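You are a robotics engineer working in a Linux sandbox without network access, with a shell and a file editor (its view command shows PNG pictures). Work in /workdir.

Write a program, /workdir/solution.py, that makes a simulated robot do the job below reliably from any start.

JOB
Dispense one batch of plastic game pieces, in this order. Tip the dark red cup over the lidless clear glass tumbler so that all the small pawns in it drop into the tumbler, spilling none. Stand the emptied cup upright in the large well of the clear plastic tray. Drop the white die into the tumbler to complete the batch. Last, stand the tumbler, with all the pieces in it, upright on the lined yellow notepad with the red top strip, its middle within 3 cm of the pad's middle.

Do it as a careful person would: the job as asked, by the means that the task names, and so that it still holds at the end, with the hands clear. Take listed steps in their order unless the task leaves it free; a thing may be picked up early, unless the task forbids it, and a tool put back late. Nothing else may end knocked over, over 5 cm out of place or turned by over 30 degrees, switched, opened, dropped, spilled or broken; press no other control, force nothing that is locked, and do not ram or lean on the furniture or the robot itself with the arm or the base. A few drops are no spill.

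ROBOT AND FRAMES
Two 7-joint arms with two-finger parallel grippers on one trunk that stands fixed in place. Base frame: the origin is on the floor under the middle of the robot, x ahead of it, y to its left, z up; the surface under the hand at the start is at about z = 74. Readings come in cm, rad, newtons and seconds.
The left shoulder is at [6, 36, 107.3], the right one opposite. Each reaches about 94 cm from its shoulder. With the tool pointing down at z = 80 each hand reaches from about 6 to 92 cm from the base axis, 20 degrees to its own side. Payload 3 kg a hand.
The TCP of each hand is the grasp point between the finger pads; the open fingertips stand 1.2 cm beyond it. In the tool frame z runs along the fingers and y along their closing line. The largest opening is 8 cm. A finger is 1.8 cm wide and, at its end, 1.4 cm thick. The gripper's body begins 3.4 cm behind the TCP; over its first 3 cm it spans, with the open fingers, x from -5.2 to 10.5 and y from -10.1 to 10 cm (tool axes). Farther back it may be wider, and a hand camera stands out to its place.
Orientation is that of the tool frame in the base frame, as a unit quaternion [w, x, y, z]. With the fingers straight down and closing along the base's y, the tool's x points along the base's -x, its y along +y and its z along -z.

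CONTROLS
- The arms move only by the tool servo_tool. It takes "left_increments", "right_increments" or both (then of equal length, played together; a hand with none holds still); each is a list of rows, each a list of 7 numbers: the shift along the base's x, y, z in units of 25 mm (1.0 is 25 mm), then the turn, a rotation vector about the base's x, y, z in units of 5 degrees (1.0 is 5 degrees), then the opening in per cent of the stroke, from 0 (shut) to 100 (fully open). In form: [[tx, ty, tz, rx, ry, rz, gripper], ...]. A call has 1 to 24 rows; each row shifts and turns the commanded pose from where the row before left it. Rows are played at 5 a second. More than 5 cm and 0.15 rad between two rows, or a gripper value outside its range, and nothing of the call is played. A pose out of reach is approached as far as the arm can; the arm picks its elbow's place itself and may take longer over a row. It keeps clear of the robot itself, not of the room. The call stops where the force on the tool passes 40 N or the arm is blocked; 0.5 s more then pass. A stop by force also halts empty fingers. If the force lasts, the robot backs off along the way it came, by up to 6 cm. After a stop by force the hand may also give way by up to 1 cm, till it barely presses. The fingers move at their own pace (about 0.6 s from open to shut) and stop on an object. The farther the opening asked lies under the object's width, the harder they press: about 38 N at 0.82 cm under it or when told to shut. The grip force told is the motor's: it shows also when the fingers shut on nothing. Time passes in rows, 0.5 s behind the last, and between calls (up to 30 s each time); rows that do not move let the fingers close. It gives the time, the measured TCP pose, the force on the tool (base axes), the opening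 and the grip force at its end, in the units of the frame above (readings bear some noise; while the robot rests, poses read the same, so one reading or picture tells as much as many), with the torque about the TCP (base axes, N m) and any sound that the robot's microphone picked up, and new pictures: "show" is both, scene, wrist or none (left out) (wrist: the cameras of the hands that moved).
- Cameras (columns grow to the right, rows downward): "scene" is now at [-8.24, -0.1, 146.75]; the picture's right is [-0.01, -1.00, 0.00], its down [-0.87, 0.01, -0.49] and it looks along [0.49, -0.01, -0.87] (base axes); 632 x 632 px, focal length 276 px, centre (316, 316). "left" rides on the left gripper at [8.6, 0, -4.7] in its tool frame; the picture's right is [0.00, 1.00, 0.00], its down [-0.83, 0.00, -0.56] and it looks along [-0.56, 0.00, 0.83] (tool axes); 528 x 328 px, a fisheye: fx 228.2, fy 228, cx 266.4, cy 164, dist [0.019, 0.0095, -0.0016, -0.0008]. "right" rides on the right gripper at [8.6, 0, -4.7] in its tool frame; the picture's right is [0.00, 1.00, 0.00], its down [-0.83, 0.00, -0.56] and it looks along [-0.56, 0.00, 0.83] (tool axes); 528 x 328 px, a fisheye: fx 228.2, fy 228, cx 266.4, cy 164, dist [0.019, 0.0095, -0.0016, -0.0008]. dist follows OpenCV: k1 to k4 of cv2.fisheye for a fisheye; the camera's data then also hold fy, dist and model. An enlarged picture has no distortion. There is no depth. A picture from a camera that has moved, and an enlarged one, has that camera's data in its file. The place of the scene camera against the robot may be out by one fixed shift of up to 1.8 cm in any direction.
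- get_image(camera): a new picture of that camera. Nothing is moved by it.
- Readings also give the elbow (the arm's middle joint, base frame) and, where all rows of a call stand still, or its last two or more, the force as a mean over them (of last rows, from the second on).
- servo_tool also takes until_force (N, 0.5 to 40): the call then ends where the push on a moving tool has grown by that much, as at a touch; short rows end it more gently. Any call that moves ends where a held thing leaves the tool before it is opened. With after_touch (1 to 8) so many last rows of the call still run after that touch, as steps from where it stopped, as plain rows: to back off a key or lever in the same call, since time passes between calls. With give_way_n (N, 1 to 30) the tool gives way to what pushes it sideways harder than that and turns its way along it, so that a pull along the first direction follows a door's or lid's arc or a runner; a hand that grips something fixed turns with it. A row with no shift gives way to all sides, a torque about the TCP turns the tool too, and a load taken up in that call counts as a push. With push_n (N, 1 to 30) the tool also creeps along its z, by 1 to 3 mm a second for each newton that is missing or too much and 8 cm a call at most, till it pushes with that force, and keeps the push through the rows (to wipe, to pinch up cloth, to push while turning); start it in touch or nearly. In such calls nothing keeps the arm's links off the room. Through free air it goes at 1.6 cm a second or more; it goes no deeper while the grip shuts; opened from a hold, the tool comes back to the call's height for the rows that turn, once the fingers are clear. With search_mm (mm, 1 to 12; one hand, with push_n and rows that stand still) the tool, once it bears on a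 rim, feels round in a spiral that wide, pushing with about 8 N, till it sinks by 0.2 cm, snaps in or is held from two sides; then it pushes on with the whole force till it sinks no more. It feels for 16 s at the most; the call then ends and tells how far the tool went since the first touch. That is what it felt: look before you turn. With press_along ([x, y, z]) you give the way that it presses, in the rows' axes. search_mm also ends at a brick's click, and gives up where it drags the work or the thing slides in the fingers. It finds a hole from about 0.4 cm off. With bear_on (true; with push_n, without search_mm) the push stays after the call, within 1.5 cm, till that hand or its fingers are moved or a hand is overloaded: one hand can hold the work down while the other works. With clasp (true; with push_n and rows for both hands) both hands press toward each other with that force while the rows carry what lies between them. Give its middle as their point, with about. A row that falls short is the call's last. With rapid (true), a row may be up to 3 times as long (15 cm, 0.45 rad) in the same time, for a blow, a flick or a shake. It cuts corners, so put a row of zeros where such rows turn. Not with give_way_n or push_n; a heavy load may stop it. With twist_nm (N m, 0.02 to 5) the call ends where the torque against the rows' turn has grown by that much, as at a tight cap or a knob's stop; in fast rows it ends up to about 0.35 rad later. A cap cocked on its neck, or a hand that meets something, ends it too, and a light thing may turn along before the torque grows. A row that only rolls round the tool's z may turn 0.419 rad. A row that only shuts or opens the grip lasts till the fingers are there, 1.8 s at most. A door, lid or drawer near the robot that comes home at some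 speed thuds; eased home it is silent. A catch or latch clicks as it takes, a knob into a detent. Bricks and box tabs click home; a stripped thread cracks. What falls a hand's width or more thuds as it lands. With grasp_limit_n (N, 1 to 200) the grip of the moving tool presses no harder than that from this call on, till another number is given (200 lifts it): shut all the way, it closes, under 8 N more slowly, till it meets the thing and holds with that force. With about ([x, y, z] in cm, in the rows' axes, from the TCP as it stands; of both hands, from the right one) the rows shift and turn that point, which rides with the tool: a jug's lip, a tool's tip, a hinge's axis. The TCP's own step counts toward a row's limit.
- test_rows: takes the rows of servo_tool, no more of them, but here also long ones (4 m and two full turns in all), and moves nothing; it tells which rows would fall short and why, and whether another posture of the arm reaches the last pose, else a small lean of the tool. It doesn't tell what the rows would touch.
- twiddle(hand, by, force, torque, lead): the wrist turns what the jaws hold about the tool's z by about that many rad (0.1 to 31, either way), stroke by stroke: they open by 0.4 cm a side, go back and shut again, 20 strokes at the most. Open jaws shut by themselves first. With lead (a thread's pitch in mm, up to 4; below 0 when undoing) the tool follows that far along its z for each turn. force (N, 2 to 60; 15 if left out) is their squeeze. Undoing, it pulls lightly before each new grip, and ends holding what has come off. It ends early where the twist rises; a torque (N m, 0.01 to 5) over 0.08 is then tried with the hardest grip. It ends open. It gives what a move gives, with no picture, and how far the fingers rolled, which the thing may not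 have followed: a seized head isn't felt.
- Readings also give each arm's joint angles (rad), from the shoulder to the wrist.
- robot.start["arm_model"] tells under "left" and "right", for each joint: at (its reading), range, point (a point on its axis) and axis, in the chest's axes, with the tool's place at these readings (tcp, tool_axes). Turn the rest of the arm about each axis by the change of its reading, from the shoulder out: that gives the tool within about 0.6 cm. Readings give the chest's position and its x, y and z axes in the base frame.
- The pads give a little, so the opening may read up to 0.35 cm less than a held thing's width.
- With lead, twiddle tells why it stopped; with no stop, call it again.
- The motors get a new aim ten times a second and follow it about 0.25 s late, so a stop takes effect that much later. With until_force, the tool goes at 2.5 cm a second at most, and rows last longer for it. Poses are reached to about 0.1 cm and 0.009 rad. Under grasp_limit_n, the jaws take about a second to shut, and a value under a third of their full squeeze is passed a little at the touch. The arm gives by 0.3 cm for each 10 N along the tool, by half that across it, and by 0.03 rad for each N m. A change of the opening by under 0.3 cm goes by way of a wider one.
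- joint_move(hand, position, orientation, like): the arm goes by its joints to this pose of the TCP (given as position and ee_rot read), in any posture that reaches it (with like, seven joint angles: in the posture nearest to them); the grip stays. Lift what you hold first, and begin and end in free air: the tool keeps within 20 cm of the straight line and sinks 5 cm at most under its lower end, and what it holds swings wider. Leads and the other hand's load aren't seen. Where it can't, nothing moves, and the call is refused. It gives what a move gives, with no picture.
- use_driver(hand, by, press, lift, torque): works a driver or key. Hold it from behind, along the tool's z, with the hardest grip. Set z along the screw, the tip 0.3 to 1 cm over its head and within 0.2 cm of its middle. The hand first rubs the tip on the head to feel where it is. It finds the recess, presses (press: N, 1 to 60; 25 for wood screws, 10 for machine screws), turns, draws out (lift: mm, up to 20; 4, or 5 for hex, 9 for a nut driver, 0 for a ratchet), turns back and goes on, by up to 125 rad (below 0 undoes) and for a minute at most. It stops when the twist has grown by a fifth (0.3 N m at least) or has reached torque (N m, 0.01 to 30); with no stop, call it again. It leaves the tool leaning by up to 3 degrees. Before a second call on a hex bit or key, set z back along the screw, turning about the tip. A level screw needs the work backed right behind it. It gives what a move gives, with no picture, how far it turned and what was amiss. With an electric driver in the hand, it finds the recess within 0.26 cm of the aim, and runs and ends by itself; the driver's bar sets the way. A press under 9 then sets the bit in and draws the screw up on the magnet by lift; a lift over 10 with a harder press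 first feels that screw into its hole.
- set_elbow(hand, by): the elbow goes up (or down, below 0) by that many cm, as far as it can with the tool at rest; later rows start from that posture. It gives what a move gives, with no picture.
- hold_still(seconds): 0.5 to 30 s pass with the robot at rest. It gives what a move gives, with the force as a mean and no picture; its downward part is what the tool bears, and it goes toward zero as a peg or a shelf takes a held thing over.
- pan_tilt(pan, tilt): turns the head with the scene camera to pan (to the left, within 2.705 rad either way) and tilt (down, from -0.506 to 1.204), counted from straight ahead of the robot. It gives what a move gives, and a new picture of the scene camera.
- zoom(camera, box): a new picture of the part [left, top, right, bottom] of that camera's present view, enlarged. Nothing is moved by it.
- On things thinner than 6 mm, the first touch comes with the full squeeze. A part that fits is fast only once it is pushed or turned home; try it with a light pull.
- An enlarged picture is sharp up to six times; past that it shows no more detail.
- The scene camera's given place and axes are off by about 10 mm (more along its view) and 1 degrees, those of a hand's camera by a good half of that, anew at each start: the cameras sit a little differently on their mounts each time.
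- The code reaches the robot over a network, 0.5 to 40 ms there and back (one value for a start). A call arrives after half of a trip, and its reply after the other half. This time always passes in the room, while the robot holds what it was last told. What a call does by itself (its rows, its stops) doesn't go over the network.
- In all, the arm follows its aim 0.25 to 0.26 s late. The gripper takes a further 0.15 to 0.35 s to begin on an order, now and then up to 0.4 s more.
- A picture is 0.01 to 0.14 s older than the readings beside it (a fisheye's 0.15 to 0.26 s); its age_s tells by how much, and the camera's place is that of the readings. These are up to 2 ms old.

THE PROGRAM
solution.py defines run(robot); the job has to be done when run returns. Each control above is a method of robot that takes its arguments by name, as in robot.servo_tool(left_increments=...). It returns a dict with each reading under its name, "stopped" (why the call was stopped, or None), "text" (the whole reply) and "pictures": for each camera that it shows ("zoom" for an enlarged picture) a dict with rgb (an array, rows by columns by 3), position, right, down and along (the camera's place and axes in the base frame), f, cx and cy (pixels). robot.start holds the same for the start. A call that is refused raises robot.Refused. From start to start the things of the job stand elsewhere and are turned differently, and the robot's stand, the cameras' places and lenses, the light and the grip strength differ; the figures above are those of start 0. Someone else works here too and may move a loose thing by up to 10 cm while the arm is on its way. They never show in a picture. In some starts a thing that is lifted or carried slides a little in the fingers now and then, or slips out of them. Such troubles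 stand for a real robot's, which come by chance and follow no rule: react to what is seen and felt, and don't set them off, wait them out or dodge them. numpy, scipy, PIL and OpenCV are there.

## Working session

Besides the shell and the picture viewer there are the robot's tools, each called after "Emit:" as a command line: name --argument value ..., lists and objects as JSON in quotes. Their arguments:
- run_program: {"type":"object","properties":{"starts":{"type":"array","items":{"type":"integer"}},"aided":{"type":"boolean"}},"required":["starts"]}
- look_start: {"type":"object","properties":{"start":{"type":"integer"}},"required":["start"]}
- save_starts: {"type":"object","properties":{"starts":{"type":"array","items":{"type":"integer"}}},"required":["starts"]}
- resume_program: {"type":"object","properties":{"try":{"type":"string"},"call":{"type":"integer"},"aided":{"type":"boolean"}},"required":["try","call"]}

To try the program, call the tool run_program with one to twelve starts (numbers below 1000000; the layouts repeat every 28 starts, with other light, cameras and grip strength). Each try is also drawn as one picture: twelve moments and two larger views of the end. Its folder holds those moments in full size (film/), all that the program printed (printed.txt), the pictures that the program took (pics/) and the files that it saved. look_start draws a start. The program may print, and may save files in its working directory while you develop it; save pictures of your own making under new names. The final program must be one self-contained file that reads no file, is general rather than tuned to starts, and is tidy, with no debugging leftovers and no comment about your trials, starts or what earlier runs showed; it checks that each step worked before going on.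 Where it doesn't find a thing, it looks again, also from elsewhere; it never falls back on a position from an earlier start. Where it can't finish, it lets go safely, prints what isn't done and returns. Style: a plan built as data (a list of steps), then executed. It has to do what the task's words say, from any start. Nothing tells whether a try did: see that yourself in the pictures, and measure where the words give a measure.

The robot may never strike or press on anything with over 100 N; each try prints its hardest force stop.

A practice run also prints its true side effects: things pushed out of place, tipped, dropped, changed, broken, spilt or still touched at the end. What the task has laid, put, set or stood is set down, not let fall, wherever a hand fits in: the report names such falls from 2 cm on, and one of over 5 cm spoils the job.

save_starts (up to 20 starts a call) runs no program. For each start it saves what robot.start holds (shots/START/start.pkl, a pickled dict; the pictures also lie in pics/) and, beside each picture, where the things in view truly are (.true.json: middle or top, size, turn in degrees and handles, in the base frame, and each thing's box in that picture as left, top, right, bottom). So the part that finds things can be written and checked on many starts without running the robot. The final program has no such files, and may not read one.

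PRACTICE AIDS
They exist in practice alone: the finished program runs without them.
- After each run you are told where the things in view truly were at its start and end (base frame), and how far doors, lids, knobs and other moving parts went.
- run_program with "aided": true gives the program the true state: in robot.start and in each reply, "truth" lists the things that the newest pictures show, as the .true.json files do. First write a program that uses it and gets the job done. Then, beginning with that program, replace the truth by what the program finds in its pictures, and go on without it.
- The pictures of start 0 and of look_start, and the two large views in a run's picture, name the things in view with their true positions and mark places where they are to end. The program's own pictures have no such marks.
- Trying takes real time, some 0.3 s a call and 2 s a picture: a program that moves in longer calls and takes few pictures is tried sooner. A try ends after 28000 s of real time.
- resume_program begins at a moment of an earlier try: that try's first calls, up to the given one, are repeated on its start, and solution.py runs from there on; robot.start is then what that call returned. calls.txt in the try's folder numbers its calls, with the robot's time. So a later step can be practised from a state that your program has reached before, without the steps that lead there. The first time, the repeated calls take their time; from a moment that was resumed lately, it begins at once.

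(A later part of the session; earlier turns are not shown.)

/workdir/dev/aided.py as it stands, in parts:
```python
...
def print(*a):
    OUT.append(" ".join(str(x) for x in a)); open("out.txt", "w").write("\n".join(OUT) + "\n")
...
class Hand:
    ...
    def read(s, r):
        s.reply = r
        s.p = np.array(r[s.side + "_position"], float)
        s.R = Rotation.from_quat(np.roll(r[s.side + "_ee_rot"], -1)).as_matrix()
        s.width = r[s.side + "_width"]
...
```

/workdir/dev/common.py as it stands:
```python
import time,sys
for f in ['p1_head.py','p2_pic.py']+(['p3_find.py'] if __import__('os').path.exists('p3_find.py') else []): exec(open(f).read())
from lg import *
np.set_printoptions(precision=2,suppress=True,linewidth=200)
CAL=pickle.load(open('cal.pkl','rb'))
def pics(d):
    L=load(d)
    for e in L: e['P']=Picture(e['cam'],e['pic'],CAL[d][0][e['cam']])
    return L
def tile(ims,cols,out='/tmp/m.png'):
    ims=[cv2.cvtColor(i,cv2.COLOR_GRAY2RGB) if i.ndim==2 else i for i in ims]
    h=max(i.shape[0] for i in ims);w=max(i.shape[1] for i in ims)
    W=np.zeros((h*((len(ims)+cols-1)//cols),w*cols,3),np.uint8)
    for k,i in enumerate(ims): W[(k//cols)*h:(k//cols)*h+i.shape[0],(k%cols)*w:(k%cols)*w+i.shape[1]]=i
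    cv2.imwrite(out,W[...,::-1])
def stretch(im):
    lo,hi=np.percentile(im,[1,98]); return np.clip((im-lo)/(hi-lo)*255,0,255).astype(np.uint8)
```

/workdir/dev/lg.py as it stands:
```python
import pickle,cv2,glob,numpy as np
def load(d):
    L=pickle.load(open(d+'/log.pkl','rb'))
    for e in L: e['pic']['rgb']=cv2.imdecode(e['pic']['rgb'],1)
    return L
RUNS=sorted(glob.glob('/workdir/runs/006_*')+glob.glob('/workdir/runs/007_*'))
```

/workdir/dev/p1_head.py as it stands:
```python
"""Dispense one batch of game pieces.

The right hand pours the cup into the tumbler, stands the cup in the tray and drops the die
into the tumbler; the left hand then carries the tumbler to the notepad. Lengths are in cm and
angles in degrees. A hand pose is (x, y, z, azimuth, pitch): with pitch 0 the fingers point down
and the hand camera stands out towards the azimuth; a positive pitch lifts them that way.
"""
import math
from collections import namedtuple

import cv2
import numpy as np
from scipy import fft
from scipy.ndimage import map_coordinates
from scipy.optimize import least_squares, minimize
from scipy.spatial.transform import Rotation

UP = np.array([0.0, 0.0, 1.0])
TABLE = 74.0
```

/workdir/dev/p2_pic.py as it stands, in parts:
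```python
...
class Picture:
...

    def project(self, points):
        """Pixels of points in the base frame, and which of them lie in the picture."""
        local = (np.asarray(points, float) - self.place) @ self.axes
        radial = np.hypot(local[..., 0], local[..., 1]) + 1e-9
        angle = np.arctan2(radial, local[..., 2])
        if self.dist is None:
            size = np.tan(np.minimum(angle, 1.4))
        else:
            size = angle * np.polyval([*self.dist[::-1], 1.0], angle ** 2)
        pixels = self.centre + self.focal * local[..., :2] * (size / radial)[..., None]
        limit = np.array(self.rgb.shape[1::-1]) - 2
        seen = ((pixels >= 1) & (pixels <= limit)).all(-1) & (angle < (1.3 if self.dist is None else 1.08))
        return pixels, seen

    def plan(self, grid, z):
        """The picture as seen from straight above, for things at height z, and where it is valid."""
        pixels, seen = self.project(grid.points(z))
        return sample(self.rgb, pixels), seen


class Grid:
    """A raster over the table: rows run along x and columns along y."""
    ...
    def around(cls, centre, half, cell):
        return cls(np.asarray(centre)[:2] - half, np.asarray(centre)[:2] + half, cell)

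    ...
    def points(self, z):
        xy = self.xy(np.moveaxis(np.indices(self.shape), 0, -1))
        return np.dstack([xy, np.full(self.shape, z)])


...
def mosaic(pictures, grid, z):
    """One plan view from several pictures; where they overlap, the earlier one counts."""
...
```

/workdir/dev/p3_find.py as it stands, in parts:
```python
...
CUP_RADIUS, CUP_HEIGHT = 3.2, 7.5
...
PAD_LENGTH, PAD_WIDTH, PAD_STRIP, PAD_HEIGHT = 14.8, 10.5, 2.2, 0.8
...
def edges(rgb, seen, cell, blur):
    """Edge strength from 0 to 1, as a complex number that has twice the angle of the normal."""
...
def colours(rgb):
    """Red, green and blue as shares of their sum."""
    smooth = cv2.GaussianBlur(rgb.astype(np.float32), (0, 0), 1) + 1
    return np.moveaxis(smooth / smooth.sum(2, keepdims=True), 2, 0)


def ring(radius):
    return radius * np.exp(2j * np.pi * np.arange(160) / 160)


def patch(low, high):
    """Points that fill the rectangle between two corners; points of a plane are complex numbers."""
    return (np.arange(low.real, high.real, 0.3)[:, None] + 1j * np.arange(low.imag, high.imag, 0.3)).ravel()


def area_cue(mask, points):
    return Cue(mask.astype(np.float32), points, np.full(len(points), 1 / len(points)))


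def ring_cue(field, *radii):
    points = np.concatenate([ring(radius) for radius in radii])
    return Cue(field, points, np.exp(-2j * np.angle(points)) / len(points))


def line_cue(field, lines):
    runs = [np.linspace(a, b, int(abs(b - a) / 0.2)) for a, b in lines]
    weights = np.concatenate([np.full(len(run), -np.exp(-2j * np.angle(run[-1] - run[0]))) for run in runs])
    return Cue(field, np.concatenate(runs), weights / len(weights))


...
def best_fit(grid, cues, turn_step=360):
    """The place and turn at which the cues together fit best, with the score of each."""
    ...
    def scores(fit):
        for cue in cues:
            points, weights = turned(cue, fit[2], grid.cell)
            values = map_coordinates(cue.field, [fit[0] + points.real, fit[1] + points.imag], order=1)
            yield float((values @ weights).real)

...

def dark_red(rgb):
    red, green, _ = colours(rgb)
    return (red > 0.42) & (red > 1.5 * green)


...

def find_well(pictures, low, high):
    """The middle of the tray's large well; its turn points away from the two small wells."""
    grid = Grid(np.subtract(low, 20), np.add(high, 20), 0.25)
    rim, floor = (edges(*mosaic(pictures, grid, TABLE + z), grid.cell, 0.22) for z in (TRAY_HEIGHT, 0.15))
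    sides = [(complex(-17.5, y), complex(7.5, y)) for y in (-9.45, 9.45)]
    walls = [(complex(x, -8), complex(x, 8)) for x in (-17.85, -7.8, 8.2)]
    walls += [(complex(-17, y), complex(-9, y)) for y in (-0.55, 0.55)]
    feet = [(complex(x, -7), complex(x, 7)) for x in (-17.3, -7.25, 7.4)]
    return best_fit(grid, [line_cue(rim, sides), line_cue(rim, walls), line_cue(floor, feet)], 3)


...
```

```bash
cd /workdir/dev; python - <<'E'
s=open('p3_find.py').read()
a=s.index('def dark_red('); b=s.index('def find_well')
s=s[:a]+'''def reddish(rgb):
    red, green, _ = colours(rgb)
    return (red > 0.42) & (red > 1.5 * green)


def find_cup(pictures, low, high, floor):
    grid = Grid(np.subtract(low, 4), np.add(high, 4), 0.08)
    rgb, seen = mosaic(pictures, grid, floor + CUP_HEIGHT)
    dark_red = reddish(rgb) & (rgb[..., 0] < 0.7 * pictures[0].white.mean()) & seen
    return best_fit(grid, [ring_cue(edges(rgb, seen, grid.cell, 0.08), CUP_RADIUS, CUP_RADIUS - 0.3),
                           area_cue(dark_red, ring(CUP_RADIUS - 0.3))])


def find_pad(pictures, low, high, floor):
    """The pad's middle; its turn points to the red strip."""
    grid = Grid(np.subtract(low, 10), np.add(high, 10), 0.25)
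    rgb, seen = mosaic(pictures, grid, floor + PAD_HEIGHT)
    red, green, blue = colours(rgb * pictures[0].white.mean() / pictures[0].white)
    paper = (blue > 0.18) & (blue < 0.285) & (red < 1.2 * green) & (green < 1.2 * red) & seen
    x, y = PAD_LENGTH / 2, PAD_WIDTH / 2
    corners = [complex(-x, -y), complex(x, -y), complex(x, y), complex(-x, y)]
    lines = [*zip(corners, np.roll(corners, 1)), (complex(x - PAD_STRIP, -y), complex(x - PAD_STRIP, y))]
    return best_fit(grid, [line_cue(edges(rgb, seen, grid.cell, 0.25), lines),
                           area_cue(paper, patch(complex(-x, -y), complex(x - PAD_STRIP, y))),
                           area_cue(reddish(rgb) & seen, patch(complex(x - PAD_STRIP, -y), complex(x, y)))], 6)


'''+s[b:]
s+='''

def pawn_colours(picture, middle, radius, z):
    """The colours of the pawns that lie within a circle at height z."""
    grid = Grid.around(middle, radius, 0.08)
    rgb, seen = picture.plan(grid, z)
    red, green, blue = colours(rgb * picture.white.mean() / picture.white)
    lit = seen & (rgb.max(2) > 0.15 * picture.white.mean())
    lit &= np.linalg.norm(grid.points(z)[..., :2] - middle, axis=2) < radius
    masks = {"red": (red > 0.45) & (red > 1.9 * green), "green": (green > 0.42) & (green > 1.4 * red),
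             "yellow": (blue < 0.22) & (red < 1.5 * green) & (green < 1.25 * red)}
    return {name: round((mask & lit).sum() * grid.cell ** 2,1) for name, mask in masks.items()}
'''
open('p3_find.py','w').write(s)
s=open('p2_pic.py').read()
s=s.replace('''    def project(self, points):''','''    @property
    def white(self):
        """The colour of the white table: that of the lighter among the nearly grey pixels."""
        pixels = self.rgb[::4, ::4].reshape(-1, 3) + 1.0
        grey = pixels[pixels.min(1) > 0.7 * pixels.max(1)]
        if len(grey) < 100:
            return np.full(3, np.median(pixels.max(1)))
        return np.median(grey[grey.sum(1) >= np.median(grey.sum(1))], axis=0)

    def relative_to(self, origin, axes):
        """The same picture with its camera given in another frame."""
        other = copy.copy(self)
        other.place, other.axes = (self.place - origin) @ axes, axes.T @ self.axes
        return other

    def project(self, points):''')
open('p2_pic.py','w').write(s)
s=open('p1_head.py').read()
s=s.replace("import math\n","import copy\nimport math\n")
open('p1_head.py','w').write(s)
E
cat > t9.py <<'E'
exec(open('common.py').read())
def tool_axes(az,p):
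    h=np.array([math.cos(math.radians(az)),math.sin(math.radians(az)),0]); p=math.radians(p)
    z = math.sin(p) * h - math.cos(p) * UP; x = math.cos(p) * h + math.sin(p) * UP
    return np.column_stack([x, np.cross(z, x), z])
ims=[]
for d in RUNS:
    L=pics(d); out=[d[-4:]]
    for k in (19,20,23):
        e=L[k]; p,R,w=e['R']; F=R@tool_axes(0,65).T; P=e['P'].relative_to(p,F)
        fits=[(find_cup([P],(0,-0.5),(1.5,0.5),h-7.5),h) for h in np.arange(0,3.6,0.2)]
        r,h=max(fits,key=lambda f:f[0].scores[0])
        true=(e['truth']['dice cup']['c']-p)@F+[0,0,3.75]
        out+=['|',np.r_[r.xy,h]-true,'%.2f'%r.scores[0]]
        if k!=20:
            out+=[[float(v) for v in pawn_colours(P,r.xy,2.0,h-6.7).values()]]
            ims.append(np.clip(P.plan(Grid.around(r.xy,3.3,0.05),h-6.7)[0]*200/P.white,0,255).astype(np.uint8))
    for k in (20,22,33):
        out+=[[float(v) for v in pawn_colours(L[k]['P'],L[k]['truth']['tumbler']['c'][:2],3.4,75.7).values()]]
    print(*out)
tile(ims,12)
E
python t9.py
```

```text
rt11 | [ 0.09 -0.05 -0.24] 0.45 [2.1, 2.2, 2.5] | [-0.1  -0.   -0.05] 0.42 | [ 0.    0.03 -0.06] 0.53 [0.0, 0.0, 0.0] [0.0, 0.0, 0.0] [1.0, 2.1, 2.2] [1.1, 1.6, 1.2]
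rt17 | [-0.02 -0.02 -0.24] 0.55 [2.2, 2.2, 2.3] | [-0.01 -0.08 -0.23] 0.48 | [-0.14  0.   -0.13] 0.63 [0.0, 0.0, 0.0] [0.0, 0.0, 0.0] [1.1, 2.1, 1.9] [2.2, 2.4, 2.2]
art2 | [-0.01 -0.06 -0.06] 0.49 [1.9, 2.0, 2.0] | [-0.02 -0.01 -0.24] 0.46 | [-0.05 -0.03  0.03] 0.55 [0.0, 0.0, 0.0] [0.0, 0.0, 0.0] [1.5, 2.2, 2.4] [1.6, 2.2, 2.3]
rt21 | [ 0.02 -0.11 -0.25] 0.45 [2.1, 2.1, 2.3] | [-0.06 -0.04 -0.12] 0.42 | [-0.03 -0.08 -0.11] 0.53 [0.0, 0.0, 0.0] [0.0, 0.0, 0.0] [1.8, 2.0, 2.0] [1.1, 1.6, 2.3]
rt22 | [-0.11 -0.01 -0.04] 0.53 [2.0, 2.1, 2.2] | [ 0.01 -0.08 -0.23] 0.49 | [-0.09 -0.05 -0.05] 0.60 [0.0, 0.0, 0.0] [0.0, 0.0, 0.0] [1.8, 2.1, 2.0] [1.3, 2.4, 0.0]
rt27 | [ 0.02 -0.05 -0.11] 0.53 [2.2, 2.2, 2.5] | [-0.02 -0.08 -0.17] 0.43 | [ 0.07 -0.09 -0.11] 0.57 [0.0, 0.0, 0.0] [0.0, 0.0, 0.0] [2.0, 2.2, 2.2] [0.0, 1.5, 2.4]
rt29 | [-0.04 -0.04 -0.15] 0.55 [2.2, 2.1, 2.4] | [ 0.08 -0.06 -0.19] 0.48 | [ 0.13 -0.1  -0.19] 0.64 [0.0, 0.0, 0.0] [0.0, 0.0, 0.0] [1.9, 2.0, 2.2] [2.0, 1.0, 2.3]
rt31 | [-0.13 -0.09 -0.1 ] 0.45 [2.1, 2.1, 2.2] | [-0.21 -0.13 -0.15] 0.39 | [-0.06 -0.13 -0.12] 0.53 [0.0, 0.0, 0.0] [0.0, 0.0, 0.0] [1.7, 2.1, 1.1] [2.1, 1.9, 1.8]
rt32 | [-0.03 -0.01 -0.15] 0.44 [2.2, 2.1, 2.3] | [-0.04  0.01 -0.16] 0.42 | [ 0.01 -0.   -0.15] 0.52 [0.0, 0.0, 0.0] [0.0, 0.0, 0.0] [1.9, 2.0, 1.1] [1.6, 2.3, 1.1]
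rt33 | [-0.06 -0.06 -0.12] 0.41 [2.3, 2.0, 2.3] | [-0.02  0.03 -0.1 ] 0.37 | [ 0.05 -0.03 -0.13] 0.49 [0.0, 0.0, 0.0] [0.0, 0.0, 0.0] [1.2, 2.2, 1.8] [1.4, 2.5, 2.2]
rt34 | [-0.04 -0.16 -0.09] 0.56 [2.2, 2.1, 2.2] | [-0.13 -0.08 -0.06] 0.53 | [-0.02 -0.07 -0.02] 0.61 [0.0, 0.0, 0.0] [0.0, 0.0, 0.0] [1.7, 1.4, 2.2] [2.0, 1.4, 2.5]
rt35 | [ 0.07 -0.1  -0.06] 0.49 [2.2, 2.0, 2.4] | [-0.04  0.03 -0.1 ] 0.47 | [ 0.05 -0.02 -0.13] 0.56 [0.0, 0.0, 0.0] [0.0, 0.0, 0.0] [1.0, 2.1, 2.3] [1.4, 2.1, 2.4]
rt36 | [-0.12 -0.   -0.08] 0.43 [2.1, 2.1, 2.2] | [-0.11 -0.14 -0.15] 0.44 | [-0.23  0.03 -0.25] 0.49 [0.0, 0.0, 0.0] [0.0, 0.0, 0.0] [1.8, 2.0, 2.1] [0.9, 2.1, 2.4]
rt37 | [ 0.01 -0.04 -0.09] 0.55 [2.1, 2.1, 2.0] | [-0.07 -0.03 -0.21] 0.54 | [ 0.03 -0.01 -0.14] 0.64 [0.0, 0.0, 0.0] [0.0, 0.0, 0.0] [1.9, 2.0, 2.1] [1.0, 1.6, 2.3]
rt38 | [ 0.04 -0.02 -0.06] 0.54 [2.2, 2.0, 2.4] | [ 0.03 -0.01 -0.07] 0.49 | [ 0.1   0.03 -0.18] 0.56 [0.0, 0.0, 0.0] [0.0, 0.0, 0.0] [1.8, 2.1, 2.0] [1.2, 2.1, 2.3]
rt40 | [-0.04 -0.08 -0.22] 0.42 [2.3, 2.0, 2.3] | [-0.1   0.01 -0.15] 0.37 | [-0.11  0.02 -0.15] 0.48 [0.0, 0.0, 0.0] [0.0, 0.0, 0.0] [1.9, 2.0, 2.1] [2.2, 1.5, 2.4]
rt41 | [ 0.03 -0.1  -0.15] 0.57 [2.3, 2.2, 2.3] | [ 0.03  0.06 -0.3 ] 0.42 | [-0.    0.   -0.04] 0.52 [0.0, 0.0, 0.0] [0.0, 0.0, 0.0] [1.8, 2.1, 2.0] [2.0, 0.7, 2.2]
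rt42 | [-0.08 -0.02 -0.05] 0.49 [2.1, 2.1, 2.3] | [-0.07 -0.02 -0.14] 0.50 | [-0.1   0.03 -0.09] 0.57 [0.0, 0.0, 0.0] [0.0, 0.0, 0.0] [2.1, 1.9, 2.3] [2.1, 1.9, 2.5]
```

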